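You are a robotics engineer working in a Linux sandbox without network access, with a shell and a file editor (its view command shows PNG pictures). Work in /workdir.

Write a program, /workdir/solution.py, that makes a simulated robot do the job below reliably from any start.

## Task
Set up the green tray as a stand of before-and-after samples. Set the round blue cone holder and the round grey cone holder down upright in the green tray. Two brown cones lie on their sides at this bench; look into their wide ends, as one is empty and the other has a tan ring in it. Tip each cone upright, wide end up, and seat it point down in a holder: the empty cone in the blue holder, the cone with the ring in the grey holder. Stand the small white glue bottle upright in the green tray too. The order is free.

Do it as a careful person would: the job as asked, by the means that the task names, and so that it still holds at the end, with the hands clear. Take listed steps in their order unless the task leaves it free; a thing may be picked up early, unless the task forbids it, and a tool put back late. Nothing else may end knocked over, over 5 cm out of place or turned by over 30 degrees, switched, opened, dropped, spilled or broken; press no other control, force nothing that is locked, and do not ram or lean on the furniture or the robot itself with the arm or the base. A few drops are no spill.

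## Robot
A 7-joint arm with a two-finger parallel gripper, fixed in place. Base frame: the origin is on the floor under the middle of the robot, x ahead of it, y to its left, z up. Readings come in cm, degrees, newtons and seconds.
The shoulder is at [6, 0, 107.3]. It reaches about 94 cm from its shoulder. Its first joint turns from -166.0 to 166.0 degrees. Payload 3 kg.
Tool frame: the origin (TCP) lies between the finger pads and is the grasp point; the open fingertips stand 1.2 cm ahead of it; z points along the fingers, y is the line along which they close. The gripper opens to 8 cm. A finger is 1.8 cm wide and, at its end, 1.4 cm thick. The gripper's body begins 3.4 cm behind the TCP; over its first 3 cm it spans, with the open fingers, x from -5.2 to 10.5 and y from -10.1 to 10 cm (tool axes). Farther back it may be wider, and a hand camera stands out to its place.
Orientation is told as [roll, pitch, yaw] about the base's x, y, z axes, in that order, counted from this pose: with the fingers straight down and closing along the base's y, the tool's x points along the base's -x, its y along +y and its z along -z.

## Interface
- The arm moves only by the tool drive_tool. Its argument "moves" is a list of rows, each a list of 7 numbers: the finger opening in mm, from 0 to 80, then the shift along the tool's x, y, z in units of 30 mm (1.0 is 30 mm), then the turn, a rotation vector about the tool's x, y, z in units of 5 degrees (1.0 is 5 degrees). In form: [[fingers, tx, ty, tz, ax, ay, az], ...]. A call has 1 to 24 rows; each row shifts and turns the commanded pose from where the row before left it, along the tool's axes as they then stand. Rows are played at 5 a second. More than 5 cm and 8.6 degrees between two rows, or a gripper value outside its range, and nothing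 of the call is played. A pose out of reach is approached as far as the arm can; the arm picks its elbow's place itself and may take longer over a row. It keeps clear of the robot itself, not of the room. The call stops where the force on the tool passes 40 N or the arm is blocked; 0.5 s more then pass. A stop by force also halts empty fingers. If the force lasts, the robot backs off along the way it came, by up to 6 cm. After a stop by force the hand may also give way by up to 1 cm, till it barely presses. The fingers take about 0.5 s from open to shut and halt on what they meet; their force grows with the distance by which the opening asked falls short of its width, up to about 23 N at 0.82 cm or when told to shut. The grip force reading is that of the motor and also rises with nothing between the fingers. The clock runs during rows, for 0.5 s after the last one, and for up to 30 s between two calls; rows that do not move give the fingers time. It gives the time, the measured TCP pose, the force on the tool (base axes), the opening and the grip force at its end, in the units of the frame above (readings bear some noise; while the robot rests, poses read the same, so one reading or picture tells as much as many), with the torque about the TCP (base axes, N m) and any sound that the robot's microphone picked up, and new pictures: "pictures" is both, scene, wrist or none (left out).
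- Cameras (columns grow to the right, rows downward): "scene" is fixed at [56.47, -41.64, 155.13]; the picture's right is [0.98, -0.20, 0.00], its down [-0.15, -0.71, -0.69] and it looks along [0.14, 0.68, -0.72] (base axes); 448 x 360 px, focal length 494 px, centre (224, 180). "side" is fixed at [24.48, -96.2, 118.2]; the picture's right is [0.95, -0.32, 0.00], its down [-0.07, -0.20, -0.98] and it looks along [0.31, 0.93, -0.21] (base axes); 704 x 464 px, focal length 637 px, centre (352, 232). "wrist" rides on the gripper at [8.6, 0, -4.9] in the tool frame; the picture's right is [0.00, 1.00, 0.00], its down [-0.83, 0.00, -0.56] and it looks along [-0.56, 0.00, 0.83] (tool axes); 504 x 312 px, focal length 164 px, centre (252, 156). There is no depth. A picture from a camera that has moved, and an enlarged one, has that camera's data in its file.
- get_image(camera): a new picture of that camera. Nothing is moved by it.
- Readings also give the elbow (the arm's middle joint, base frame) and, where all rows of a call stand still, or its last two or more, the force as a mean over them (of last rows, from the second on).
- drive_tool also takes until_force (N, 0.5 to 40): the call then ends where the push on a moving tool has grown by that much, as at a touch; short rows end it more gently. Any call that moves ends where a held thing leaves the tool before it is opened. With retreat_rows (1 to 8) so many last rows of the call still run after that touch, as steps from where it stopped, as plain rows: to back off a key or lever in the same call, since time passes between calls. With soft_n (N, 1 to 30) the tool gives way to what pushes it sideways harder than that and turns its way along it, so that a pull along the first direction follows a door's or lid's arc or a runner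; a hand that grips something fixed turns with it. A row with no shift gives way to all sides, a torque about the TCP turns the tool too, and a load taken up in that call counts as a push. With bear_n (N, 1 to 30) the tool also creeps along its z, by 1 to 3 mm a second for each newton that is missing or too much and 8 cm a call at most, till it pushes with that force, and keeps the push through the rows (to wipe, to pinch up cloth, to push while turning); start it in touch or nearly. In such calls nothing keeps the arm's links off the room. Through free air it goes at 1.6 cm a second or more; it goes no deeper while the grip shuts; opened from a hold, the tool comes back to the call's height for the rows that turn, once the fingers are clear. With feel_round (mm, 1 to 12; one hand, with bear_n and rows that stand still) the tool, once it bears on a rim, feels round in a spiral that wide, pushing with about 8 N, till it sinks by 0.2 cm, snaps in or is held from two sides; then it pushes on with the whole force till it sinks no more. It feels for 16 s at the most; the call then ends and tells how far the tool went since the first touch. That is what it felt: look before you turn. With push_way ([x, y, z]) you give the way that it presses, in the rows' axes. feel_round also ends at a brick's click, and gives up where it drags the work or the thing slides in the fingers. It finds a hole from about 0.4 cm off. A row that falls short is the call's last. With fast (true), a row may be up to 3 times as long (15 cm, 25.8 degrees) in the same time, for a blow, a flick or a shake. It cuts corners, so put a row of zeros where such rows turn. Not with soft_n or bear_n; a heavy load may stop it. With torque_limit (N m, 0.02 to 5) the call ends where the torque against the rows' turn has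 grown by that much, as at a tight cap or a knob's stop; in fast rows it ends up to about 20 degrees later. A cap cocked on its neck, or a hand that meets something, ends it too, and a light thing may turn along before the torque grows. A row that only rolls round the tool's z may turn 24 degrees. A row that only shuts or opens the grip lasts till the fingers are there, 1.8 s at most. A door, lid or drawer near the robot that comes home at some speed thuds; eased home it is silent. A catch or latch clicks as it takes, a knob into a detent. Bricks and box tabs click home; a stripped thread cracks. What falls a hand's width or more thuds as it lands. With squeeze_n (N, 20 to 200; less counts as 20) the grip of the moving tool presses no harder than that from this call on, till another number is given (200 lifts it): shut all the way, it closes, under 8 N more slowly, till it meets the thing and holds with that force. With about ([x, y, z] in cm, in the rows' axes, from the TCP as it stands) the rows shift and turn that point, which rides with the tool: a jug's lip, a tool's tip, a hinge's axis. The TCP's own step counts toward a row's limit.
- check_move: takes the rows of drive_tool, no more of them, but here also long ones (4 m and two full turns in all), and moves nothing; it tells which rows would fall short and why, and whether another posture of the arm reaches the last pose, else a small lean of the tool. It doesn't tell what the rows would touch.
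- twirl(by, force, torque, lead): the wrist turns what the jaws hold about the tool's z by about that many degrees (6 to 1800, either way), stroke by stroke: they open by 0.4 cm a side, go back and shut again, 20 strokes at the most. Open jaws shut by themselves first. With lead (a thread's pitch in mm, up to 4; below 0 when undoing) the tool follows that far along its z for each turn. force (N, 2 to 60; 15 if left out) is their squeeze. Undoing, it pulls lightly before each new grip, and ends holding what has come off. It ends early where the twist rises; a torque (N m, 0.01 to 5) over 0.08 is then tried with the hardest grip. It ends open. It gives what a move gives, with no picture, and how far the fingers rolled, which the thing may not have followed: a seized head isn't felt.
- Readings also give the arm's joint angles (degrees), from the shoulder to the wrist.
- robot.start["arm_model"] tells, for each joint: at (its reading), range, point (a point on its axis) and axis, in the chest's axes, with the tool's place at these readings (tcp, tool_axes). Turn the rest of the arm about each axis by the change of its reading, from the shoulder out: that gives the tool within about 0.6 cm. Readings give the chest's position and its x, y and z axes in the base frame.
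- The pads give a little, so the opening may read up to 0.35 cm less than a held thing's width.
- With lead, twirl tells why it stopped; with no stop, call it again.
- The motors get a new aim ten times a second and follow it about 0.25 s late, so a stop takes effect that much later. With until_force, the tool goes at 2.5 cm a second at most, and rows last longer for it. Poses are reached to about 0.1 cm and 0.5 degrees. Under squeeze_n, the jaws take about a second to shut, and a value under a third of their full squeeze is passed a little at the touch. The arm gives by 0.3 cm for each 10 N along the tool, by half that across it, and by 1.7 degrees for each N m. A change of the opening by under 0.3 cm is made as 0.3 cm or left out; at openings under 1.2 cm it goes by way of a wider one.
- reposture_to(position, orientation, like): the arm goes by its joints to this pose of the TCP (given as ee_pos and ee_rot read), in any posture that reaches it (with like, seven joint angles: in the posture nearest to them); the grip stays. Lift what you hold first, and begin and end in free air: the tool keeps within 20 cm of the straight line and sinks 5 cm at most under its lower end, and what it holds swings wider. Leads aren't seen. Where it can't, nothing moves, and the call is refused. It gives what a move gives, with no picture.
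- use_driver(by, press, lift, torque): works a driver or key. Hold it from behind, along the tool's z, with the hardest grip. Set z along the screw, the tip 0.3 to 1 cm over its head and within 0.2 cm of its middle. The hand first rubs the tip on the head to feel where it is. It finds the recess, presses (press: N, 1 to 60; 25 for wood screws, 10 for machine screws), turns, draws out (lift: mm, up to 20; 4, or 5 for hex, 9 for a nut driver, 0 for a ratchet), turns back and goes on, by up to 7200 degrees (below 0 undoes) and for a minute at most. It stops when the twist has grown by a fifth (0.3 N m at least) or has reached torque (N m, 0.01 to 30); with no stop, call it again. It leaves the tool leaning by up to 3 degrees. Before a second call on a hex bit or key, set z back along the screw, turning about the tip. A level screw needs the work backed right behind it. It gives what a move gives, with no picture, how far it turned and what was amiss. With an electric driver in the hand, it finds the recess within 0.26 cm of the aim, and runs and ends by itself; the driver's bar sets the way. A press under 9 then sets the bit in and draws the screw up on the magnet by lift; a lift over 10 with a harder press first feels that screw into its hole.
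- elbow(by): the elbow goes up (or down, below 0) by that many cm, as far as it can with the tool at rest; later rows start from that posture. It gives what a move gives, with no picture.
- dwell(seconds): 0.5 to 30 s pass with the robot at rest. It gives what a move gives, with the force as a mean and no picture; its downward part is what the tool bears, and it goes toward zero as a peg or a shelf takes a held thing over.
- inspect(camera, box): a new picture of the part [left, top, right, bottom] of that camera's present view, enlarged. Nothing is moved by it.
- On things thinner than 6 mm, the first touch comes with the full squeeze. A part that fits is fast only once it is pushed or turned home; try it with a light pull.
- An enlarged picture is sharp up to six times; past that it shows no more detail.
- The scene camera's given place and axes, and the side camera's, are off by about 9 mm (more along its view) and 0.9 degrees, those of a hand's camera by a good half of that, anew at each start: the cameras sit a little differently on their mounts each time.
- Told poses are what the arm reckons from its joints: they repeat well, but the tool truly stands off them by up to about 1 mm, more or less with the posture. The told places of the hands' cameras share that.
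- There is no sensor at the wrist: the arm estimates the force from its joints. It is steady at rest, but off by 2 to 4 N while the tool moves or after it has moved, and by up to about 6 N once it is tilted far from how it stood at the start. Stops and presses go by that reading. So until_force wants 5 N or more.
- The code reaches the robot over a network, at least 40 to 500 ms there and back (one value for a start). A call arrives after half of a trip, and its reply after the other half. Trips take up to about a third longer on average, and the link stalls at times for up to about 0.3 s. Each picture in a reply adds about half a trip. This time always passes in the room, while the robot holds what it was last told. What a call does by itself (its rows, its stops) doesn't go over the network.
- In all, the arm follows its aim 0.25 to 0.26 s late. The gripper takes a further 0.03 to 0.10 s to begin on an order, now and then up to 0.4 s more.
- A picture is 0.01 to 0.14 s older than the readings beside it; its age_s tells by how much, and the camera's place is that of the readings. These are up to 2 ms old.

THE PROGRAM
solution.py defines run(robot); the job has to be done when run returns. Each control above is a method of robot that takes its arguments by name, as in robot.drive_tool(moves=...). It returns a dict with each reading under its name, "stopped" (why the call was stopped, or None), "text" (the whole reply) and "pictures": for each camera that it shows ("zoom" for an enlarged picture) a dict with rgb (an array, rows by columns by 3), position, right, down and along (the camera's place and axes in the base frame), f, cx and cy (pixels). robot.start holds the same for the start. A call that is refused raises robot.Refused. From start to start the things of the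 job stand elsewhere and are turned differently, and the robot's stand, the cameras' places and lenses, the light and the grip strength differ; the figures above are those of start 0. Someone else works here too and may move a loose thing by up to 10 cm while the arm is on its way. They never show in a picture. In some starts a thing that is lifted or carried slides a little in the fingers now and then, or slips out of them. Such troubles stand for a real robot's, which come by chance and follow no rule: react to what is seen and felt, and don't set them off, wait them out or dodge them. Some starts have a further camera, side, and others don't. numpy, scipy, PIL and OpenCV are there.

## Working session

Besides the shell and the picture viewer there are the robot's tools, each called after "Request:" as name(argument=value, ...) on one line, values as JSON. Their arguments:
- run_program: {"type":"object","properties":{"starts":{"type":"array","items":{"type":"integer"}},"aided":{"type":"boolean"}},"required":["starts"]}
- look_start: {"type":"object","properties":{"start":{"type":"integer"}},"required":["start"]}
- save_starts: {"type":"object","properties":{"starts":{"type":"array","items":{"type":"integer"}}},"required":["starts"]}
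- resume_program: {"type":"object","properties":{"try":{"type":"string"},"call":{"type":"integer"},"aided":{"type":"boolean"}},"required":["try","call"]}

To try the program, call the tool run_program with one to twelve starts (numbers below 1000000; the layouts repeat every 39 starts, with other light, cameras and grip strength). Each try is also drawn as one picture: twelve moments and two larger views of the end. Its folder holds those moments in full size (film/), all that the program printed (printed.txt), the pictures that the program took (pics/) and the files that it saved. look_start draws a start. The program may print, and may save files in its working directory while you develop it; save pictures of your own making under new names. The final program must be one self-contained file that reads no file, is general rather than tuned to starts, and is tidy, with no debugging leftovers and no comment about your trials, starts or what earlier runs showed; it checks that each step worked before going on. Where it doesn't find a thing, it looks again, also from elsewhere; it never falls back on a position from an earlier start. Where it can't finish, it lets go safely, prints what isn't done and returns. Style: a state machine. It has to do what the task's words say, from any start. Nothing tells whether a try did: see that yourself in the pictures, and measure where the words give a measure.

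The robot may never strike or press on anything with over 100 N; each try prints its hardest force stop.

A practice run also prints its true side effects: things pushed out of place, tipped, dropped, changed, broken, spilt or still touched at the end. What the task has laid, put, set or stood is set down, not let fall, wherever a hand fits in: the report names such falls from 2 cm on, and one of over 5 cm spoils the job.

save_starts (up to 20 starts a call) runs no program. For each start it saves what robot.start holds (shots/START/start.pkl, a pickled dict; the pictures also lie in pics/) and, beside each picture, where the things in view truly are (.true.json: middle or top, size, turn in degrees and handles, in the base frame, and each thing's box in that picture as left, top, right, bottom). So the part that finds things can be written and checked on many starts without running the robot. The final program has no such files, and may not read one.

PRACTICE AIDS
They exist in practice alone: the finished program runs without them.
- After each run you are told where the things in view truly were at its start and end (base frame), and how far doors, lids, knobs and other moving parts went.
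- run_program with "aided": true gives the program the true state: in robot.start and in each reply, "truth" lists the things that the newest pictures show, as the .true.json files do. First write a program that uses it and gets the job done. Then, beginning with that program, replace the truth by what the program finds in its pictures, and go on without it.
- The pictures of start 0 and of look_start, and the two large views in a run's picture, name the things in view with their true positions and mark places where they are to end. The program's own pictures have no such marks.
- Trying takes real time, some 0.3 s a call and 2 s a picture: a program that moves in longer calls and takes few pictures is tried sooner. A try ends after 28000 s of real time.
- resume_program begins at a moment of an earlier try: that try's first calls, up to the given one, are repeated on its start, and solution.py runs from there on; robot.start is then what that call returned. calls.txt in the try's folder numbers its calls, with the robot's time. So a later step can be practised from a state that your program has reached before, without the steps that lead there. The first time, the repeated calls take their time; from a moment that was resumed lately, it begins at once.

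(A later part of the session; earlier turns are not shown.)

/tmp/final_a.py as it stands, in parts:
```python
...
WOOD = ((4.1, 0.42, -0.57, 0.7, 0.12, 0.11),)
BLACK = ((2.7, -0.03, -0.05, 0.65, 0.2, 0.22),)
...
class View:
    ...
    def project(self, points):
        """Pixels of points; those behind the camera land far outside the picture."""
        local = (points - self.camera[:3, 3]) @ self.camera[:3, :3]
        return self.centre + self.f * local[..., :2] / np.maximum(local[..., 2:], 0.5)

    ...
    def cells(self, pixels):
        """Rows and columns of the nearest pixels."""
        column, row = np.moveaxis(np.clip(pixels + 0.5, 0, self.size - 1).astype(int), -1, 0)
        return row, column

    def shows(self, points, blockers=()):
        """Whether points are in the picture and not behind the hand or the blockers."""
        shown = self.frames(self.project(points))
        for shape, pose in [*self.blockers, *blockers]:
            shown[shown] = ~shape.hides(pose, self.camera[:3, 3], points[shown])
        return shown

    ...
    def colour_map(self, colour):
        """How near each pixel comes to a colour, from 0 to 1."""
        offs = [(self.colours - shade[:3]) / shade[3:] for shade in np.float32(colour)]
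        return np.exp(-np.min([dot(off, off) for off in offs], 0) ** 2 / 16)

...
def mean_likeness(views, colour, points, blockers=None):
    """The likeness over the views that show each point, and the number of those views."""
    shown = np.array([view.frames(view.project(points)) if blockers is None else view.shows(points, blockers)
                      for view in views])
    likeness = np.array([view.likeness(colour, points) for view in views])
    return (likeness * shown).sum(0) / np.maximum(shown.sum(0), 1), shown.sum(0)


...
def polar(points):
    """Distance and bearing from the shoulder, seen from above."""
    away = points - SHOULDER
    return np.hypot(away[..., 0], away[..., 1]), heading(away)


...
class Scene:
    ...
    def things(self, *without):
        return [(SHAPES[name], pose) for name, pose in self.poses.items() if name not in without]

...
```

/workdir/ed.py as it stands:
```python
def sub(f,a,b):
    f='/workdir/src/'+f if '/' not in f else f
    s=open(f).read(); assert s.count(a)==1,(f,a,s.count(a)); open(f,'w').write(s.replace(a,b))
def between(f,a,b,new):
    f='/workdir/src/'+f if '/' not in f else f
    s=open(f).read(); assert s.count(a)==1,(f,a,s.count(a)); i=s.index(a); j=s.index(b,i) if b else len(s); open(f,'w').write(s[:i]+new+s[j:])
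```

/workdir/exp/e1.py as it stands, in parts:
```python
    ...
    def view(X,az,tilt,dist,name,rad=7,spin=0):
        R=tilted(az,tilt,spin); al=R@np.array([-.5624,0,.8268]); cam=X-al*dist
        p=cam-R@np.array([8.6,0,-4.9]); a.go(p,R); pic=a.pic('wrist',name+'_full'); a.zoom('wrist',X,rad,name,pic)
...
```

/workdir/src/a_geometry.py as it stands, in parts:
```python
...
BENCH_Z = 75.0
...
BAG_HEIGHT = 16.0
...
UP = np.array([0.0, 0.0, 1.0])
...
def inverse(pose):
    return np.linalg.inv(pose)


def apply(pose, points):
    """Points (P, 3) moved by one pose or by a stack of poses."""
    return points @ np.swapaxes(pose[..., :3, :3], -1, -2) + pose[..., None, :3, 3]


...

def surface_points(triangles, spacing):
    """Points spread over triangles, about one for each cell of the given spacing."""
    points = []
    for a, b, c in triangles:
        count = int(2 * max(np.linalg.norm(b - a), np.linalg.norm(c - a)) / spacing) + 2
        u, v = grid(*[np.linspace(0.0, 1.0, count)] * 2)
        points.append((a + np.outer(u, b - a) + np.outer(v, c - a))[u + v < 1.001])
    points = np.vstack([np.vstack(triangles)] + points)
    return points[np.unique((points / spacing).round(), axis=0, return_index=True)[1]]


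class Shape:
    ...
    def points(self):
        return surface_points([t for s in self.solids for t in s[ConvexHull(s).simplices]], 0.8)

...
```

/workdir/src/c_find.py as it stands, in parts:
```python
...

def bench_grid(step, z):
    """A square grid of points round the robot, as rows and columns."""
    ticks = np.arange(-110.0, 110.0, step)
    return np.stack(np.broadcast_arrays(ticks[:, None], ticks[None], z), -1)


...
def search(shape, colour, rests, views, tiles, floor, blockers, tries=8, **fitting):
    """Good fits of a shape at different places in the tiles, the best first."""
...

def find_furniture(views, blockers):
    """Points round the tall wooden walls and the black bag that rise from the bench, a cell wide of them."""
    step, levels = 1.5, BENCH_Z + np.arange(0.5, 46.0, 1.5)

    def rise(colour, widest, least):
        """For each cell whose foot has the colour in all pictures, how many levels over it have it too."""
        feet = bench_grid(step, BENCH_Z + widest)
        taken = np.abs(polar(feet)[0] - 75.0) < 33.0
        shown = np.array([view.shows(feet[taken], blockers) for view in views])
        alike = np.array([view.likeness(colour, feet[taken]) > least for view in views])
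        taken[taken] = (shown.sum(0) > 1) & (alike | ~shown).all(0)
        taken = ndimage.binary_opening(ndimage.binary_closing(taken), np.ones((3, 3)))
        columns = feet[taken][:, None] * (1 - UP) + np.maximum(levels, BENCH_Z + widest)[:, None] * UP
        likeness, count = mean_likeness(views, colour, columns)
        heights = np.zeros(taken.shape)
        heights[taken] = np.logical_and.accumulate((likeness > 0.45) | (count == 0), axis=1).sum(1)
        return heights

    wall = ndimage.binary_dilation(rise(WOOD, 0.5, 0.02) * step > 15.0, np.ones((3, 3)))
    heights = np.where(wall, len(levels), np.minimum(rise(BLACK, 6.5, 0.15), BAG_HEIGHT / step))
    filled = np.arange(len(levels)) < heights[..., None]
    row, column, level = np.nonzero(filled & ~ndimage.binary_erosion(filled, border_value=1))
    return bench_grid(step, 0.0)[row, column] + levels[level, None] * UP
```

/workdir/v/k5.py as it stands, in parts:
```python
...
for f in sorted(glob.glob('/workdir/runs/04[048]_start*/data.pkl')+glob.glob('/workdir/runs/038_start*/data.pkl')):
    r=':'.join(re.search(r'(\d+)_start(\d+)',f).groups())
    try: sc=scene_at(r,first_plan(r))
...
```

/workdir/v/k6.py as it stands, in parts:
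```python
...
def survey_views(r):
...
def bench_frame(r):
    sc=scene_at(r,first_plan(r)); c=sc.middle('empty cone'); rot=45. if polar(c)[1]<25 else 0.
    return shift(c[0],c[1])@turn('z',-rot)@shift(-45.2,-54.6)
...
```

View /workdir/v/a.png

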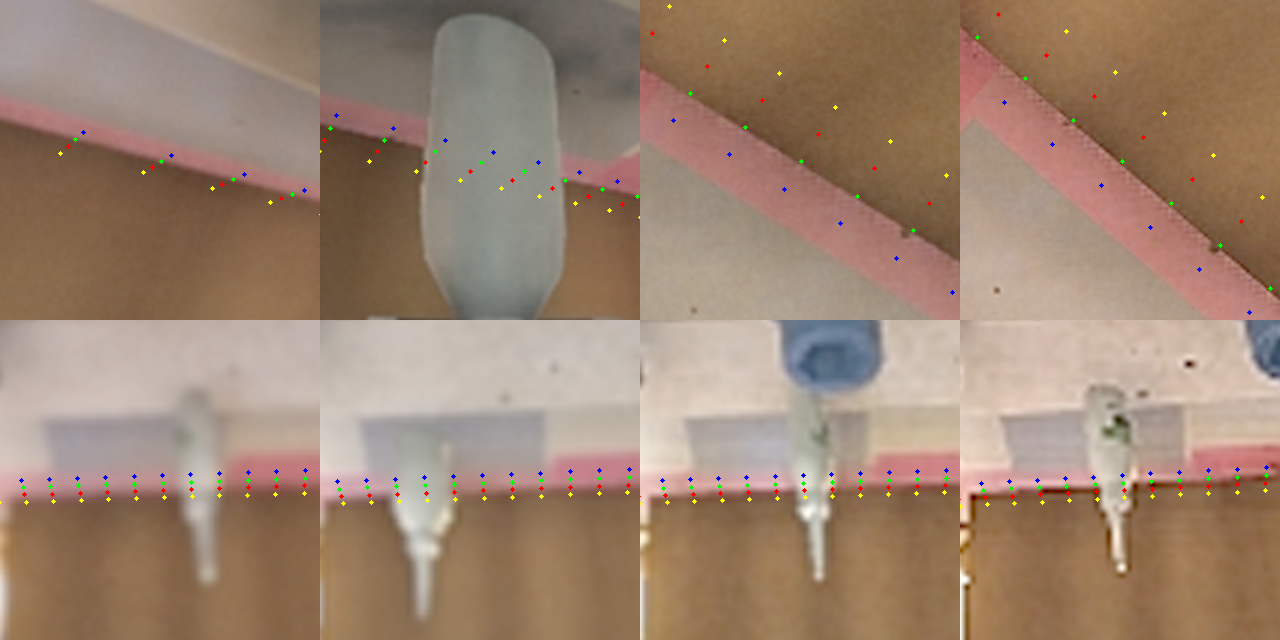

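```bash
cd /workdir && export OMP_NUM_THREADS=1 OPENBLAS_NUM_THREADS=1 && cat > /tmp/e5.py <<'EOF'
from ed import *
between('c_find.py','def find_furniture(views, blockers):',None,'''def columns_of(colour, views, blockers, step, widest, least, blur=0):
    """For each cell of the bench that has a colour in all pictures, at the height where the thing is
    widest and give or take some pixels of blur, how far up over it the colour goes."""
    feet = bench_grid(step, BENCH_Z + widest)
    taken = np.abs(polar(feet)[0] - 75.0) < 33.0
    shown = np.array([view.shows(feet[taken], blockers) for view in views])
    alike = np.array([ndimage.maximum_filter(view.colour_map(colour), 2 * blur + 1)[
        view.cells(view.project(feet[taken]))] > least for view in views])
    taken[taken] = (shown.sum(0) > 1) & (alike | ~shown).all(0)
    speck = np.ones((round(4.5 / step),) * 2)
    taken = ndimage.binary_opening(ndimage.binary_closing(taken, iterations=round(1.5 / step)), speck)
    columns = feet[taken][:, None] + np.maximum(LEVELS - widest, 0.0)[:, None] * UP
    likeness, count = mean_likeness(views, colour, columns)
    heights = np.zeros(taken.shape)
    heights[taken] = LEVEL_STEP * np.logical_and.accumulate((likeness > 0.45) | (count == 0), axis=1).sum(1)
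    return heights


def shell_of(heights, step):
    """Points over the outside of columns that stand on the bench."""
    filled = LEVELS < heights[..., None]
    row, column, level = np.nonzero(filled & ~ndimage.binary_erosion(filled, border_value=1))
    return thinned(bench_grid(step, BENCH_Z)[row, column] + LEVELS[level, None] * UP, LEVEL_STEP)


def find_furniture(views, blockers):
    """Points round the tall wooden walls and the black bag that rise from the bench."""
    wall = columns_of(WOOD, views, blockers, step=0.5, widest=0.5, least=0.02, blur=1) > 15.0
    wall = ndimage.binary_closing(ndimage.binary_dilation(wall), iterations=12)
    bag = columns_of(BLACK, views, blockers, step=1.5, widest=6.5, least=0.15)
    return np.vstack([shell_of(np.where(wall, np.inf, 0.0), 0.5), shell_of(np.minimum(bag, BAG_HEIGHT + 0.5), 1.5)])
''')
sub('c_find.py','''

def bench_grid(''','''LEVEL_STEP = 1.5
LEVELS = np.arange(0.5, 46.0, LEVEL_STEP)       # over the bench, at which furniture is looked for


def bench_grid(''')
sub('a_geometry.py','''def surface_points(triangles, spacing):''','''def thinned(points, spacing):
    """One of the points for each cell of the given spacing."""
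    return points[np.unique((points / spacing).round(), axis=0, return_index=True)[1]]


def surface_points(triangles, spacing):''')
sub('a_geometry.py','''    points = np.vstack([np.vstack(triangles)] + points)
    return points[np.unique((points / spacing).round(), axis=0, return_index=True)[1]]
''','''    return thinned(np.vstack([np.vstack(triangles)] + points), spacing)
''')
sub('a_geometry.py','''    """Points spread over triangles, about one for each cell of the given spacing."""''','''    """Points spread over triangles."""''')
EOF
PYTHONPATH=. python /tmp/e5.py; bash mk.sh; cat > v/k7.py <<'EOF'
from k6 import *
import glob,re,time,resource,pickle
ims=[]; out={}
for f in sorted(glob.glob('/workdir/runs/04[0468]_start*/data.pkl')):
    r=':'.join(re.search(r'(\d+)_start(\d+)',f).groups())
    try: sc,vs=survey_views(r)
    except Exception as e: continue
    B=bench_frame(r); t=time.time(); F=find_furniture(vs,sc.things()); t=time.time()-t; out[r]=F
    l=apply(inverse(B),F); old=apply(inverse(B),sc.furniture); w=l[(l[:,0]>55)&(l[:,2]<76)]
    print(r,len(old),len(F),'%.1fs'%t,'y0 %.1f'%w[w[:,0]<72,1].min(),[float(round(w[(w[:,1]>=y)&(w[:,1]<y+3),0].min(initial=99),1)) for y in range(54,90,3)])
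    im=np.zeros((190,256,3),np.uint8)
    for P,c in ((old,(255,120,0)),(l,(0,0,255))):
        for p in P[P[:,2]<76]: cv2.circle(im,(int((p[0]+35)*2),int((125-p[1])*2)),0,c,-1)
    cv2.putText(im,r,(90,180),0,0.4,(255,255,255)); ims.append(im)
pickle.dump(out,open('furn.pkl','wb'))
ims+=[0*ims[0]]*(-len(ims)%5); cv2.imwrite('a.png',np.vstack([np.hstack(ims[i:i+5]) for i in range(0,len(ims),5)])); print(resource.getrusage(0).ru_maxrss/1024)
EOF
cd v; python k7.py
```

```text
040:348 2660 2753 2.0s y0 55.5 [69.0, 69.0, 69.0, 69.0, 69.0, 69.0, 69.5, 70.0, 69.0, 69.0, 70.0, 99.0]
040:349 2768 2955 2.3s y0 54.9 [68.4, 68.4, 68.4, 68.4, 68.4, 68.4, 68.9, 68.9, 68.4, 68.4, 68.9, 99.0]
040:350 2695 2788 2.1s y0 55.0 [69.4, 68.9, 68.9, 68.9, 68.9, 68.4, 68.9, 68.9, 68.9, 68.9, 69.9, 99.0]
040:351 1988 2454 2.1s y0 55.1 [69.0, 68.3, 68.7, 68.7, 68.7, 68.7, 68.7, 68.7, 99.0, 99.0, 99.0, 99.0]
040:352 2474 2505 2.2s y0 55.0 [68.5, 68.5, 68.5, 68.5, 68.5, 68.5, 69.0, 69.0, 68.5, 99.0, 99.0, 99.0]
040:353 2714 2745 2.0s y0 55.0 [68.5, 68.5, 68.5, 68.5, 68.5, 68.5, 69.0, 69.0, 68.5, 69.0, 69.5, 99.0]
040:354 1983 2231 2.0s y0 55.4 [69.3, 68.9, 68.9, 68.9, 68.9, 68.9, 68.9, 68.9, 99.0, 99.0, 99.0, 99.0]
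040:355 2024 2427 1.9s y0 55.1 [68.9, 68.6, 68.6, 68.6, 68.6, 68.6, 68.9, 68.9, 99.0, 99.0, 99.0, 99.0]
040:356 1805 1836 2.0s y0 55.5 [69.0, 68.7, 68.7, 68.7, 68.7, 99.0, 99.0, 99.0, 99.0, 99.0, 99.0, 99.0]
040:357 2685 2803 2.2s y0 55.0 [68.5, 68.5, 68.5, 68.5, 68.5, 68.5, 68.5, 68.5, 68.5, 68.5, 69.5, 99.0]
040:358 2839 2901 2.9s y0 55.5 [69.1, 68.6, 69.1, 69.1, 69.6, 69.6, 69.1, 69.1, 69.1, 69.1, 69.6, 99.0]
040:359 2050 2267 2.2s y0 55.4 [69.3, 69.0, 69.0, 69.0, 69.0, 69.0, 69.0, 69.0, 99.0, 99.0, 99.0, 99.0]
044:360 1962 2365 2.3s y0 55.4 [69.3, 68.6, 68.6, 68.6, 68.6, 68.6, 68.6, 69.0, 99.0, 99.0, 99.0, 99.0]
044:361 2451 2451 2.1s y0 55.5 [68.5, 68.5, 69.0, 69.0, 68.5, 68.5, 69.0, 69.0, 69.0, 99.0, 99.0, 99.0]
044:362 3072 3196 2.1s y0 55.0 [68.6, 68.6, 68.6, 68.6, 68.6, 68.6, 69.1, 69.1, 69.1, 68.6, 68.6, 99.0]
044:363 2902 3183 2.0s y0 55.4 [68.4, 68.4, 68.4, 68.4, 68.9, 68.9, 68.9, 68.9, 68.9, 68.9, 69.4, 99.0]
044:364 2767 2953 2.2s y0 55.4 [68.6, 68.6, 69.1, 69.1, 69.1, 69.1, 69.1, 69.1, 69.1, 69.1, 69.6, 99.0]
044:365 2724 2786 2.1s y0 55.5 [68.4, 68.4, 68.4, 68.4, 68.9, 68.4, 68.9, 68.9, 68.9, 68.9, 69.4, 99.0]
044:366 2022 2518 2.2s y0 55.5 [69.3, 68.6, 68.6, 68.6, 68.6, 68.6, 68.6, 69.0, 99.0, 99.0, 99.0, 99.0]
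044:367 2696 2944 2.3s y0 55.4 [68.5, 68.5, 68.5, 68.5, 68.5, 68.5, 69.0, 69.0, 68.5, 69.0, 69.5, 99.0]
044:368 2709 2926 2.6s y0 55.0 [68.4, 68.4, 68.9, 68.9, 68.9, 68.4, 68.9, 68.9, 68.9, 68.9, 69.4, 99.0]
044:369 2738 2955 2.2s y0 55.5 [68.6, 68.6, 68.6, 68.6, 68.6, 68.6, 69.1, 69.1, 68.6, 68.6, 69.6, 99.0]
044:370 2497 2497 2.2s y0 55.0 [68.4, 68.4, 68.4, 68.4, 68.4, 68.9, 68.9, 68.9, 68.9, 99.0, 99.0, 99.0]
044:371 2679 2927 2.3s y0 55.0 [68.9, 68.9, 68.9, 68.9, 68.9, 68.9, 68.9, 68.9, 68.9, 68.9, 69.4, 99.0]
046:70 2104 2574 2.2s y0 55.5 [69.4, 68.7, 68.7, 68.4, 68.7, 68.7, 68.7, 68.7, 99.0, 99.0, 99.0, 99.0]
048:375 2064 2498 2.2s y0 55.1 [68.3, 68.3, 68.3, 68.3, 68.3, 68.3, 68.7, 68.7, 99.0, 99.0, 99.0, 99.0]
048:377 1911 2250 2.1s y0 55.1 [68.6, 68.6, 68.6, 68.6, 68.6, 68.6, 68.6, 99.0, 99.0, 99.0, 99.0, 99.0]
461.296875
```

View /workdir/v/a.png

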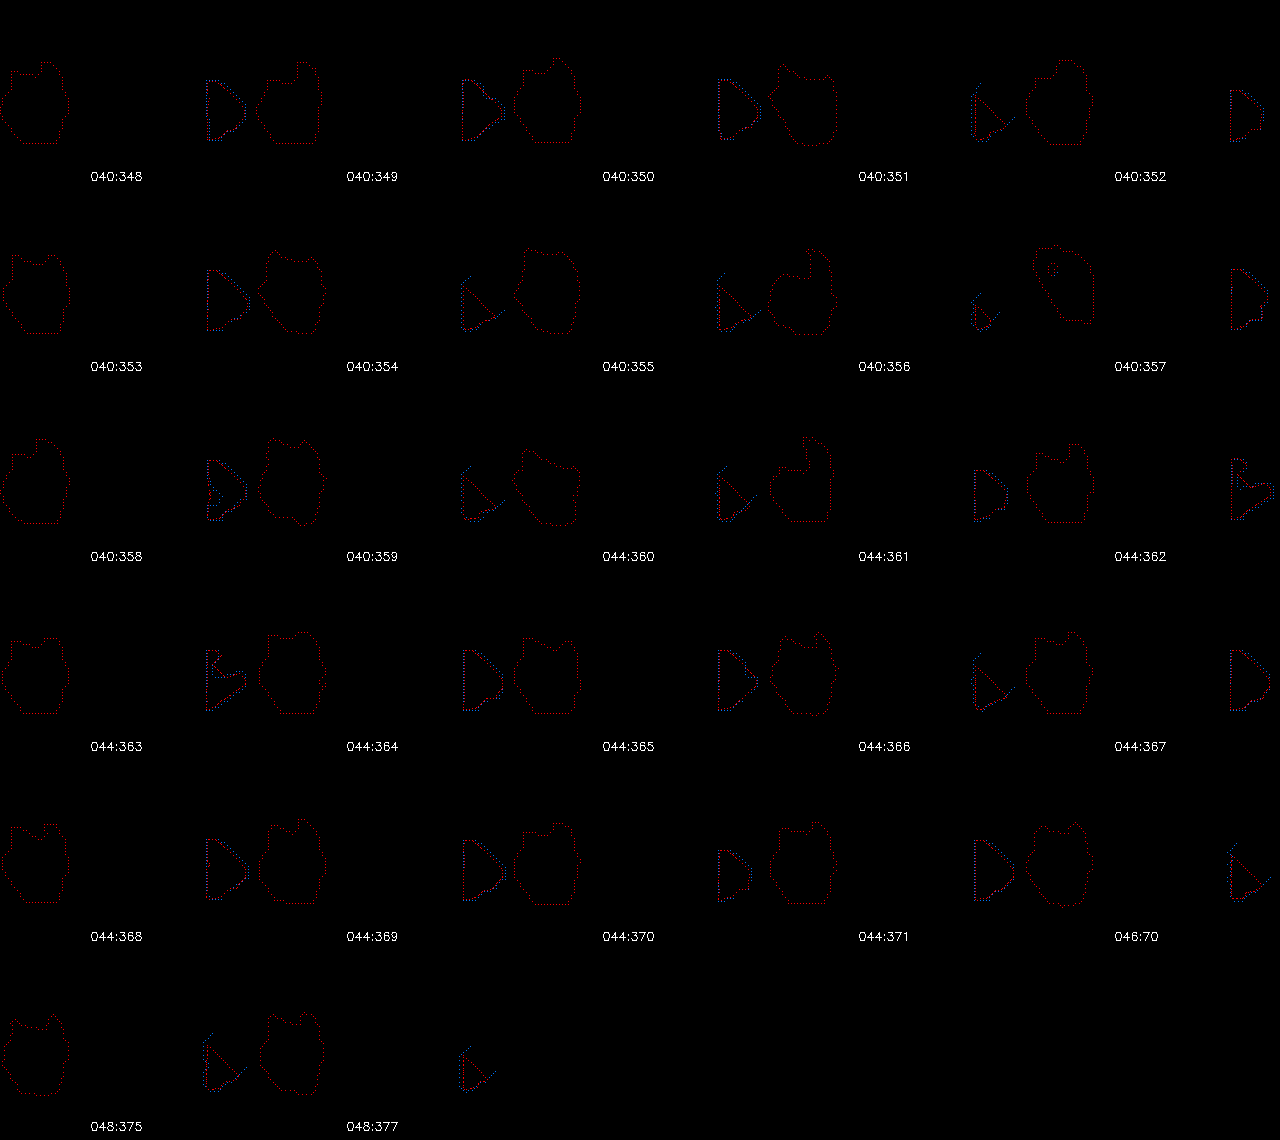

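```bash
cd /workdir && export OMP_NUM_THREADS=1 OPENBLAS_NUM_THREADS=1 && cat > /tmp/e6.py <<'EOF'
from ed import *
between('c_find.py','def columns_of(','    columns = feet[taken]','''def columns_of(colour, views, blockers, step, widest, least, blur=0):
    """For each cell of the bench that has a colour in all pictures, at the height where the thing is
    widest and give or take some pixels of blur, how far up over it the colour goes."""
    def alike(view, points):
        return ndimage.maximum_filter(view.colour_map(colour), 2 * blur + 1)[view.cells(view.project(points))] > least

    feet = bench_grid(step, BENCH_Z + widest)
    taken, sightings = np.abs(polar(feet)[0] - 75.0) < 33.0, np.zeros(feet.shape[:2])
    for view in views:
        shown = view.shows(feet[taken], blockers)
        sightings[taken] += shown
        taken[taken] = alike(view, feet[taken]) | ~shown
    taken = ndimage.binary_closing(taken & (sightings > 1), iterations=round(1.5 / step))
    taken = ndimage.binary_opening(taken, np.ones((round(4.5 / step),) * 2))
''')
sub('c_find.py','least=0.02, blur=1)','least=0.02, blur=2)')
sub('c_find.py','np.arange(-110.0, 110.0, step)','np.arange(-122.0, 122.0, step)')
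EOF
PYTHONPATH=. python /tmp/e6.py; bash mk.sh; cd v; python k7.py | cut -c1-110
```

```text
040:348 2660 2815 1.5s y0 55.5 [69.0, 69.0, 69.0, 69.0, 69.0, 69.0, 69.5, 70.0, 69.0, 69.0, 70.0, 99.0]
040:349 2768 2862 1.3s y0 54.9 [68.4, 68.4, 68.4, 68.4, 68.4, 68.4, 68.9, 68.9, 68.4, 68.4, 68.9, 99.0]
040:350 2695 2788 1.2s y0 55.0 [68.9, 68.9, 68.9, 68.9, 68.9, 68.4, 68.9, 68.9, 68.9, 68.9, 68.9, 99.0]
040:351 1988 3384 1.3s y0 55.1 [68.3, 68.3, 68.7, 68.7, 68.7, 68.7, 68.7, 68.7, 68.7, 68.7, 68.7, 68.7]
040:352 2474 2629 1.3s y0 55.0 [68.5, 68.5, 68.5, 68.5, 68.5, 68.5, 69.0, 69.0, 68.5, 99.0, 99.0, 99.0]
040:353 2714 2745 1.1s y0 55.0 [68.5, 68.5, 68.5, 68.5, 68.5, 68.5, 69.0, 69.0, 68.5, 69.0, 69.0, 99.0]
040:354 1983 2789 1.5s y0 55.0 [68.9, 68.9, 68.9, 68.9, 68.9, 68.9, 68.9, 68.9, 68.9, 68.9, 68.9, 68.9]
040:355 2024 3295 1.2s y0 55.1 [68.6, 68.6, 68.6, 68.6, 68.6, 68.6, 68.6, 68.6, 68.6, 68.6, 68.9, 68.9]
040:356 1805 2735 1.2s y0 55.1 [68.7, 68.7, 68.7, 68.7, 68.7, 68.7, 68.7, 68.7, 69.7, 99.0, 99.0, 99.0]
040:357 2685 2772 1.2s y0 55.0 [68.5, 68.5, 68.5, 68.5, 68.5, 68.5, 68.5, 68.5, 68.5, 68.5, 68.5, 99.0]
040:358 2839 3025 1.6s y0 55.5 [69.1, 68.6, 69.1, 69.1, 69.6, 69.6, 69.1, 69.1, 69.1, 69.1, 69.1, 99.0]
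040:359 2050 3073 1.4s y0 55.1 [69.0, 69.0, 69.0, 69.0, 69.0, 69.0, 69.0, 69.0, 69.0, 69.0, 69.0, 69.0]
044:360 1962 3140 1.5s y0 55.1 [69.0, 68.6, 68.6, 68.6, 68.6, 68.6, 68.6, 68.6, 68.6, 68.6, 69.0, 69.0]
044:361 2451 2451 1.3s y0 55.5 [68.5, 68.5, 69.0, 68.5, 68.5, 68.5, 69.0, 69.0, 68.5, 99.0, 99.0, 99.0]
044:362 3072 3227 1.4s y0 55.0 [68.6, 68.6, 68.6, 68.6, 68.6, 68.6, 69.1, 69.1, 69.1, 68.6, 68.6, 99.0]
044:363 2902 3183 1.3s y0 55.4 [68.4, 68.4, 68.4, 68.4, 68.9, 68.9, 68.9, 68.9, 68.9, 68.9, 68.9, 99.0]
044:364 2767 2798 1.5s y0 55.4 [68.6, 68.6, 69.1, 69.1, 69.1, 69.1, 69.1, 69.1, 69.1, 69.1, 69.1, 99.0]
044:365 2724 2910 1.3s y0 55.5 [68.4, 68.4, 68.4, 68.4, 68.9, 68.4, 68.9, 68.9, 68.9, 68.9, 68.9, 99.0]
044:366 2022 3510 1.6s y0 55.1 [69.0, 68.6, 68.6, 68.6, 68.6, 68.6, 68.6, 68.6, 68.6, 69.0, 69.0, 69.0]
044:367 2696 2851 1.3s y0 55.4 [68.5, 68.5, 68.5, 68.5, 68.5, 68.5, 69.0, 69.0, 68.5, 69.0, 69.0, 99.0]
044:368 2709 2864 1.6s y0 55.0 [68.4, 68.4, 68.9, 68.9, 68.9, 68.4, 68.9, 68.9, 68.9, 68.9, 68.9, 99.0]
044:369 2738 2862 1.3s y0 55.5 [68.6, 68.6, 68.6, 68.6, 68.6, 68.6, 69.1, 69.1, 68.6, 68.6, 69.1, 99.0]
044:370 2497 2559 1.4s y0 55.0 [68.4, 68.4, 68.4, 68.4, 68.4, 68.9, 68.9, 68.9, 68.9, 99.0, 99.0, 99.0]
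044:371 2679 2741 1.3s y0 55.0 [68.9, 68.4, 68.9, 68.9, 68.9, 68.9, 68.9, 68.9, 68.9, 68.9, 68.9, 99.0]
046:70 2104 3349 1.5s y0 55.2 [68.7, 68.7, 68.7, 68.4, 68.7, 68.7, 68.7, 68.7, 68.7, 68.7, 68.7, 68.7]
048:375 2064 3707 1.3s y0 55.1 [68.3, 68.3, 68.3, 68.3, 68.3, 68.3, 68.7, 68.7, 68.3, 68.3, 68.3, 68.7]
048:377 1911 2994 1.3s y0 54.7 [68.6, 68.6, 68.6, 68.6, 68.6, 68.6, 68.6, 68.6, 68.6, 68.6, 71.1, 99.0]
477.36328125
```

```bash
cd /workdir && export OMP_NUM_THREADS=1 OPENBLAS_NUM_THREADS=1 && python - <<'EOF'
from ed import *
sub('c_find.py','feet[taken][:, None] + np.maximum(LEVELS - widest, 0.0)[:, None] * UP','feet[taken][:, None] + (np.maximum(LEVELS, max(widest, 3.0)) - widest)[:, None] * UP')
sub('c_find.py','least=0.02, blur=2)','least=0.02, blur=1)')
sub('c_find.py','ndimage.binary_closing(ndimage.binary_dilation(wall), iterations=12)','ndimage.binary_closing(wall, iterations=12)')
EOF
bash mk.sh; cd v; python k7.py | cut -c1-110
```

```text
040:348 2660 2970 1.3s y0 55.5 [69.5, 69.5, 69.5, 69.5, 69.5, 69.5, 69.5, 69.0, 69.0, 69.0, 99.0, 99.0]
040:349 2768 2986 1.1s y0 55.4 [68.9, 68.9, 68.9, 68.9, 68.9, 68.9, 68.9, 68.9, 68.4, 68.4, 68.4, 99.0]
040:350 2695 2912 1.2s y0 55.5 [69.9, 69.9, 68.9, 68.9, 68.9, 68.9, 69.4, 69.4, 68.9, 68.9, 69.9, 99.0]
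040:351 1988 3229 1.3s y0 55.5 [68.3, 68.3, 68.3, 68.3, 68.3, 68.7, 68.7, 68.7, 68.3, 68.3, 68.3, 70.4]
040:352 2474 2629 1.3s y0 55.5 [69.0, 69.0, 69.0, 69.0, 69.0, 69.0, 69.0, 69.0, 69.0, 99.0, 99.0, 99.0]
040:353 2714 2962 1.2s y0 55.5 [69.0, 69.0, 69.0, 69.0, 69.0, 69.0, 69.0, 69.0, 69.0, 69.0, 70.0, 99.0]
040:354 1983 3223 1.4s y0 55.8 [69.6, 68.6, 68.6, 68.6, 68.6, 68.6, 68.6, 68.6, 68.6, 68.6, 68.6, 70.7]
040:355 2024 3295 1.2s y0 55.4 [69.3, 68.6, 68.6, 68.6, 68.6, 68.6, 68.6, 68.6, 68.6, 68.6, 68.6, 70.7]
040:356 1805 2580 1.2s y0 55.8 [69.4, 68.3, 68.3, 68.3, 68.3, 68.3, 68.7, 68.7, 99.0, 99.0, 99.0, 99.0]
040:357 2685 2865 1.2s y0 55.5 [69.0, 69.0, 69.0, 68.5, 68.5, 68.5, 69.0, 68.5, 68.5, 68.5, 70.0, 99.0]
040:358 2839 2963 1.8s y0 55.5 [69.6, 69.1, 69.1, 69.6, 69.6, 69.6, 69.6, 69.6, 69.1, 69.1, 70.1, 99.0]
040:359 2050 3135 1.6s y0 55.8 [69.7, 68.6, 68.6, 68.6, 68.6, 69.0, 69.0, 69.0, 68.6, 68.6, 68.6, 70.7]
044:360 1962 3264 1.5s y0 55.8 [69.7, 68.6, 68.6, 68.6, 68.6, 68.6, 68.6, 68.6, 68.6, 68.6, 68.6, 70.8]
044:361 2451 2544 1.4s y0 55.5 [69.0, 69.0, 69.0, 69.0, 69.0, 69.0, 69.0, 69.0, 69.0, 99.0, 99.0, 99.0]
044:362 3072 3165 1.0s y0 55.5 [69.1, 68.6, 68.6, 68.6, 68.6, 68.6, 69.1, 69.1, 68.6, 68.6, 68.6, 99.0]
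044:363 2902 3245 1.1s y0 55.4 [68.9, 68.9, 68.9, 68.9, 68.9, 68.9, 68.9, 68.9, 68.9, 68.9, 69.9, 99.0]
044:364 2767 2984 1.2s y0 55.4 [69.1, 69.1, 69.1, 69.1, 69.1, 69.1, 69.1, 69.1, 69.1, 69.1, 70.1, 99.0]
044:365 2724 2910 1.2s y0 55.5 [68.9, 68.9, 68.9, 68.9, 68.9, 68.9, 68.9, 68.9, 68.9, 68.9, 69.9, 99.0]
044:366 2022 3665 1.2s y0 55.8 [69.7, 68.6, 68.3, 68.3, 68.6, 68.6, 68.6, 68.6, 68.3, 68.6, 68.6, 70.7]
044:367 2696 2882 1.3s y0 55.4 [69.0, 69.0, 69.0, 69.0, 69.0, 69.0, 69.0, 69.0, 69.0, 69.0, 70.0, 99.0]
044:368 2709 3019 1.2s y0 55.5 [68.9, 68.9, 68.9, 68.9, 68.9, 68.9, 68.9, 68.9, 68.9, 68.9, 69.9, 99.0]
044:369 2738 2831 1.3s y0 55.5 [68.6, 68.6, 68.6, 68.6, 68.6, 68.6, 69.1, 69.1, 69.1, 69.1, 70.1, 99.0]
044:370 2497 2652 1.1s y0 55.5 [68.9, 68.9, 68.9, 68.9, 68.9, 68.9, 68.9, 68.9, 68.9, 99.0, 99.0, 99.0]
044:371 2679 2865 1.2s y0 55.5 [69.4, 68.9, 68.9, 68.9, 68.9, 68.9, 68.9, 69.4, 68.9, 68.9, 69.9, 99.0]
046:70 2104 3225 1.0s y0 55.9 [69.8, 68.4, 68.4, 68.4, 68.4, 68.4, 68.4, 68.4, 68.4, 68.4, 68.4, 69.4]
048:375 2064 3211 0.9s y0 55.5 [68.3, 68.3, 68.3, 68.3, 68.3, 68.3, 68.3, 68.3, 68.3, 68.3, 68.3, 70.4]
048:377 1911 2932 0.8s y0 55.4 [68.6, 68.6, 68.6, 68.6, 68.6, 68.6, 68.6, 68.3, 68.3, 69.3, 99.0, 99.0]
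473.65234375
```

```bash
cd /workdir && ls && wc -l src/* && diff -r /tmp/src_044 src
```

```text
data.py
dev.py
ed.py
exp
mk.sh
mkr.sh
pics
runs
shots
solution.py
src
start0
tools.py
v
  270 src/a_geometry.py
  265 src/b_vision.py
  135 src/c_find.py
  206 src/d_reach.py
  427 src/e_plan.py
   93 src/f_arm.py
  149 src/g_eyes.py
  355 src/h_job.py
 1900 total
diff -r /tmp/src_044/a_geometry.py src/a_geometry.py
138a139,143
> def thinned(points, spacing):
>     """One of the points for each cell of the given spacing."""
>     return points[np.unique((points / spacing).round(), axis=0, return_index=True)[1]]
> 
> 
140c145
<     """Points spread over triangles, about one for each cell of the given spacing."""
---
>     """Points spread over triangles."""
146,147c151
<     points = np.vstack([np.vstack(triangles)] + points)
<     return points[np.unique((points / spacing).round(), axis=0, return_index=True)[1]]
---
>     return thinned(np.vstack([np.vstack(triangles)] + points), spacing)
diff -r /tmp/src_044/c_find.py src/c_find.py
20a21,22
> LEVEL_STEP = 1.5
> LEVELS = np.arange(0.5, 46.0, LEVEL_STEP)       # over the bench, at which furniture is looked for
25c27
<     ticks = np.arange(-110.0, 110.0, step)
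---
>     ticks = np.arange(-122.0, 122.0, step)
100,120c102,125
< def find_furniture(views, blockers):
<     """Points round the tall wooden walls and the black bag that rise from the bench, a cell wide of them."""
<     step, levels = 1.5, BENCH_Z + np.arange(0.5, 46.0, 1.5)
< 
<     def rise(colour, widest, least):
<         """For each cell whose foot has the colour in all pictures, how many levels over it have it too."""
<         feet = bench_grid(step, BENCH_Z + widest)
<         taken = np.abs(polar(feet)[0] - 75.0) < 33.0
<         shown = np.array([view.shows(feet[taken], blockers) for view in views])
<         alike = np.array([view.likeness(colour, feet[taken]) > least for view in views])
<         taken[taken] = (shown.sum(0) > 1) & (alike | ~shown).all(0)
<         taken = ndimage.binary_opening(ndimage.binary_closing(taken), np.ones((3, 3)))
<         columns = feet[taken][:, None] * (1 - UP) + np.maximum(levels, BENCH_Z + widest)[:, None] * UP
<         likeness, count = mean_likeness(views, colour, columns)
<         heights = np.zeros(taken.shape)
<         heights[taken] = np.logical_and.accumulate((likeness > 0.45) | (count == 0), axis=1).sum(1)
<         return heights
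< 
<     wall = ndimage.binary_dilation(rise(WOOD, 0.5, 0.02) * step > 15.0, np.ones((3, 3)))
<     heights = np.where(wall, len(levels), np.minimum(rise(BLACK, 6.5, 0.15), BAG_HEIGHT / step))
<     filled = np.arange(len(levels)) < heights[..., None]
---
> def columns_of(colour, views, blockers, step, widest, least, blur=0):
>     """For each cell of the bench that has a colour in all pictures, at the height where the thing is
>     widest and give or take some pixels of blur, how far up over it the colour goes."""
>     def alike(view, points):
>         return ndimage.maximum_filter(view.colour_map(colour), 2 * blur + 1)[view.cells(view.project(points))] > least
> 
>     feet = bench_grid(step, BENCH_Z + widest)
>     taken, sightings = np.abs(polar(feet)[0] - 75.0) < 33.0, np.zeros(feet.shape[:2])
>     for view in views:
>         shown = view.shows(feet[taken], blockers)
>         sightings[taken] += shown
>         taken[taken] = alike(view, feet[taken]) | ~shown
>     taken = ndimage.binary_closing(taken & (sightings > 1), iterations=round(1.5 / step))
>     taken = ndimage.binary_opening(taken, np.ones((round(4.5 / step),) * 2))
>     columns = feet[taken][:, None] + (np.maximum(LEVELS, max(widest, 3.0)) - widest)[:, None] * UP
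>     likeness, count = mean_likeness(views, colour, columns)
>     heights = np.zeros(taken.shape)
>     heights[taken] = LEVEL_STEP * np.logical_and.accumulate((likeness > 0.45) | (count == 0), axis=1).sum(1)
>     return heights
> 
> 
> def shell_of(heights, step):
>     """Points over the outside of columns that stand on the bench."""
>     filled = LEVELS < heights[..., None]
122c127,135
<     return bench_grid(step, 0.0)[row, column] + levels[level, None] * UP
---
>     return thinned(bench_grid(step, BENCH_Z)[row, column] + LEVELS[level, None] * UP, LEVEL_STEP)
> 
> 
> def find_furniture(views, blockers):
>     """Points round the tall wooden walls and the black bag that rise from the bench."""
>     wall = columns_of(WOOD, views, blockers, step=0.5, widest=0.5, least=0.02, blur=1) > 15.0
>     wall = ndimage.binary_closing(wall, iterations=12)
>     bag = columns_of(BLACK, views, blockers, step=1.5, widest=6.5, least=0.15)
>     return np.vstack([shell_of(np.where(wall, np.inf, 0.0), 0.5), shell_of(np.minimum(bag, BAG_HEIGHT + 0.5), 1.5)])
```

```bash
cd /workdir && cat src/c_find.py
```

```text
# ---------------------------------------------------------------- finding things

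def resting(shape, tilt, turns, roll=0.0):
    """Poses of a shape tilted on the level z = 0, with its middle over the origin."""
    tilted = turn("x", tilt) @ turn("z", roll) @ shift(*-shape.middle)
    return turn("z", turns) @ shift(z=-shape.lowest(tilted)) @ tilted


ALL_ROUND = np.arange(0.0, 360.0, 10.0)
AS_FOUND = {HOLDER: resting(HOLDER, 0.0, [0.0, 20.0, 40.0]),
            CONE: resting(CONE, 90.0 - CONE_SLOPE, ALL_ROUND),
            BOTTLE: resting(BOTTLE, 0.0, [0.0, 45.0, 90.0, 135.0])}
TOPPLED = {HOLDER: resting(HOLDER, 105.0, ALL_ROUND),
           CONE: resting(CONE, 180.0, ALL_ROUND[:6]),
           BOTTLE: resting(BOTTLE, 90.0, ALL_ROUND)}
SEATED = shift(z=CONE_SEAT) @ resting(CONE, 0.0, ALL_ROUND[:6])
PERCHED = [np.vstack([shift(z=height) @ turn("z", ALL_ROUND[::2]) @ turn("x", tilt) @ shift(*-CONE.middle)
                      for tilt in (30.0, 55.0, 80.0, 105.0)]) for height in (4.0, 7.0)]
LEVEL_STEP = 1.5
LEVELS = np.arange(0.5, 46.0, LEVEL_STEP)       # over the bench, at which furniture is looked for


def bench_grid(step, z):
    """A square grid of points round the robot, as rows and columns."""
    ticks = np.arange(-122.0, 122.0, step)
    return np.stack(np.broadcast_arrays(ticks[:, None], ticks[None], z), -1)


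def rough_tray(views):
    """The tray's pose from the largest green patch, or None if that is too small."""
    points = bench_grid(1.0, BENCH_Z + TRAY_HEIGHT - 1.0)
    green = (mean_likeness(views, GREEN, points)[0] > 0.4) & (polar(points)[0] < 100)
    labels = ndimage.label(ndimage.binary_opening(ndimage.binary_closing(green), iterations=2))[0]
    areas = np.bincount(labels.ravel(), minlength=2)[1:]
    if areas.max() < TRAY_OUTER.prod():
        return None
    middle, sides, angle = cv2.minAreaRect(points[labels == areas.argmax() + 1][:, :2].astype(np.float32))
    return shift(*middle, BENCH_Z) @ turn("z", angle + 90.0 * (sides[0] > sides[1]))


def rough_poses(shape, colour, rests, views, tiles, floor):
    """The best matches of a shape's outline and colour, within square tiles of 6 cm."""
    offsets = box(*[np.arange(-3.0, 3.0, 0.4)] * 2, [0.0])
    height = shape.middle_at(rests[0]) * UP
    core, surround = oval(0.12 * shape.radius, 0.0, corners=5), oval(1.1 * shape.radius, 0.0, corners=8)
    matches = []
    for tile in tiles:
        spots = tile + offsets
        spots[:, 2] = floor(spots)
        likeness = mean_likeness(views, colour, spots[:, None] + height + core)[0].mean(1)
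        if shape in BORDER_COLOURS:
            likeness -= mean_likeness(views, colour, spots[:, None] + height + surround)[0].mean(1) ** 2
        spots, likeness = spots[likeness > 0.4], likeness[likeness > 0.4]
        seeing = [view for view in views if view.frames(view.project(spots + height)).any()]
        for rest in rests if seeing else []:
            pose, edge, seen = shift(*spots[0]) @ rest, 0.0, 0.0
            for view in seeing:
                scale = view.scale(spots[0] + height)
                points, normals = outline(view, shape, pose, 0.7 * scale)
                pixels = view.project(apply(pose, points) + (spots - spots[0])[:, None])
                across = np.round(heading(normals) / 22.5).astype(int) % 8
                edges = view.edge_map(int(np.clip(0.28 * scale, 1, 4)))[(across, *view.cells(pixels))]
                framed = view.frames(pixels)
                edge, seen = edge + (edges * framed).mean(1), seen + framed.mean(1)
            score = edge / (seen + 1.5) * likeness ** 0.3       # a match counts more if more pictures show it
            matches.append((score.max(), shift(*spots[score.argmax()]) @ rest))
    return [pose for _, pose in sorted(matches, key=lambda match: -match[0])]


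def colour_share(shape, colour, pose, views, blockers):
    """How much of what shows of a shape has its colour; a half if nothing shows."""
    inner = apply(pose, shape.middle + 0.6 * (shape.points[::4] - shape.middle))
    likeness, count = mean_likeness(views, colour, inner, blockers)
    return likeness[count > 0].mean() if count.any() else 0.5


def search(shape, colour, rests, views, tiles, floor, blockers, tries=8, **fitting):
    """Good fits of a shape at different places in the tiles, the best first."""
    tried, fits = [], []
    for pose in rough_poses(shape, colour, rests, views, tiles, floor):
        middle = shape.middle_at(pose)
        if (sum(np.linalg.norm(middle - other) < 4.0 for other in tried) >= 2
                or any(other.gaps(there[None], middle[None])[0] < 1.0 for other, there in blockers)):
            continue
        tried.append(middle)
        fit = refine(shape, pose, views, blockers, **fitting)
        fit.support *= min(1.0, 2.0 * colour_share(shape, colour, fit.pose, views, blockers))
        fit.support *= min(1.0, np.sqrt(fit.count / 50))        # a short outline fits by chance more easily
        fits.append(fit)
        if len(tried) == tries:
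            break
    distinct = []
    for fit in sorted(fits, key=lambda fit: -fit.support):
        middles = [shape.middle_at(other.pose) for other in (fit, *distinct)]
        if fit.share > 0.5 and all(np.linalg.norm(middles[0] - other) > 4.0 for other in middles[1:]):
            distinct.append(fit)
    return distinct


def columns_of(colour, views, blockers, step, widest, least, blur=0):
    """For each cell of the bench that has a colour in all pictures, at the height where the thing is
    widest and give or take some pixels of blur, how far up over it the colour goes."""
    def alike(view, points):
        return ndimage.maximum_filter(view.colour_map(colour), 2 * blur + 1)[view.cells(view.project(points))] > least

    feet = bench_grid(step, BENCH_Z + widest)
    taken, sightings = np.abs(polar(feet)[0] - 75.0) < 33.0, np.zeros(feet.shape[:2])
    for view in views:
        shown = view.shows(feet[taken], blockers)
        sightings[taken] += shown
        taken[taken] = alike(view, feet[taken]) | ~shown
    taken = ndimage.binary_closing(taken & (sightings > 1), iterations=round(1.5 / step))
    taken = ndimage.binary_opening(taken, np.ones((round(4.5 / step),) * 2))
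    columns = feet[taken][:, None] + (np.maximum(LEVELS, max(widest, 3.0)) - widest)[:, None] * UP
    likeness, count = mean_likeness(views, colour, columns)
    heights = np.zeros(taken.shape)
    heights[taken] = LEVEL_STEP * np.logical_and.accumulate((likeness > 0.45) | (count == 0), axis=1).sum(1)
    return heights


def shell_of(heights, step):
    """Points over the outside of columns that stand on the bench."""
    filled = LEVELS < heights[..., None]
    row, column, level = np.nonzero(filled & ~ndimage.binary_erosion(filled, border_value=1))
    return thinned(bench_grid(step, BENCH_Z)[row, column] + LEVELS[level, None] * UP, LEVEL_STEP)


def find_furniture(views, blockers):
    """Points round the tall wooden walls and the black bag that rise from the bench."""
    wall = columns_of(WOOD, views, blockers, step=0.5, widest=0.5, least=0.02, blur=1) > 15.0
    wall = ndimage.binary_closing(wall, iterations=12)
    bag = columns_of(BLACK, views, blockers, step=1.5, widest=6.5, least=0.15)
    return np.vstack([shell_of(np.where(wall, np.inf, 0.0), 0.5), shell_of(np.minimum(bag, BAG_HEIGHT + 0.5), 1.5)])
```

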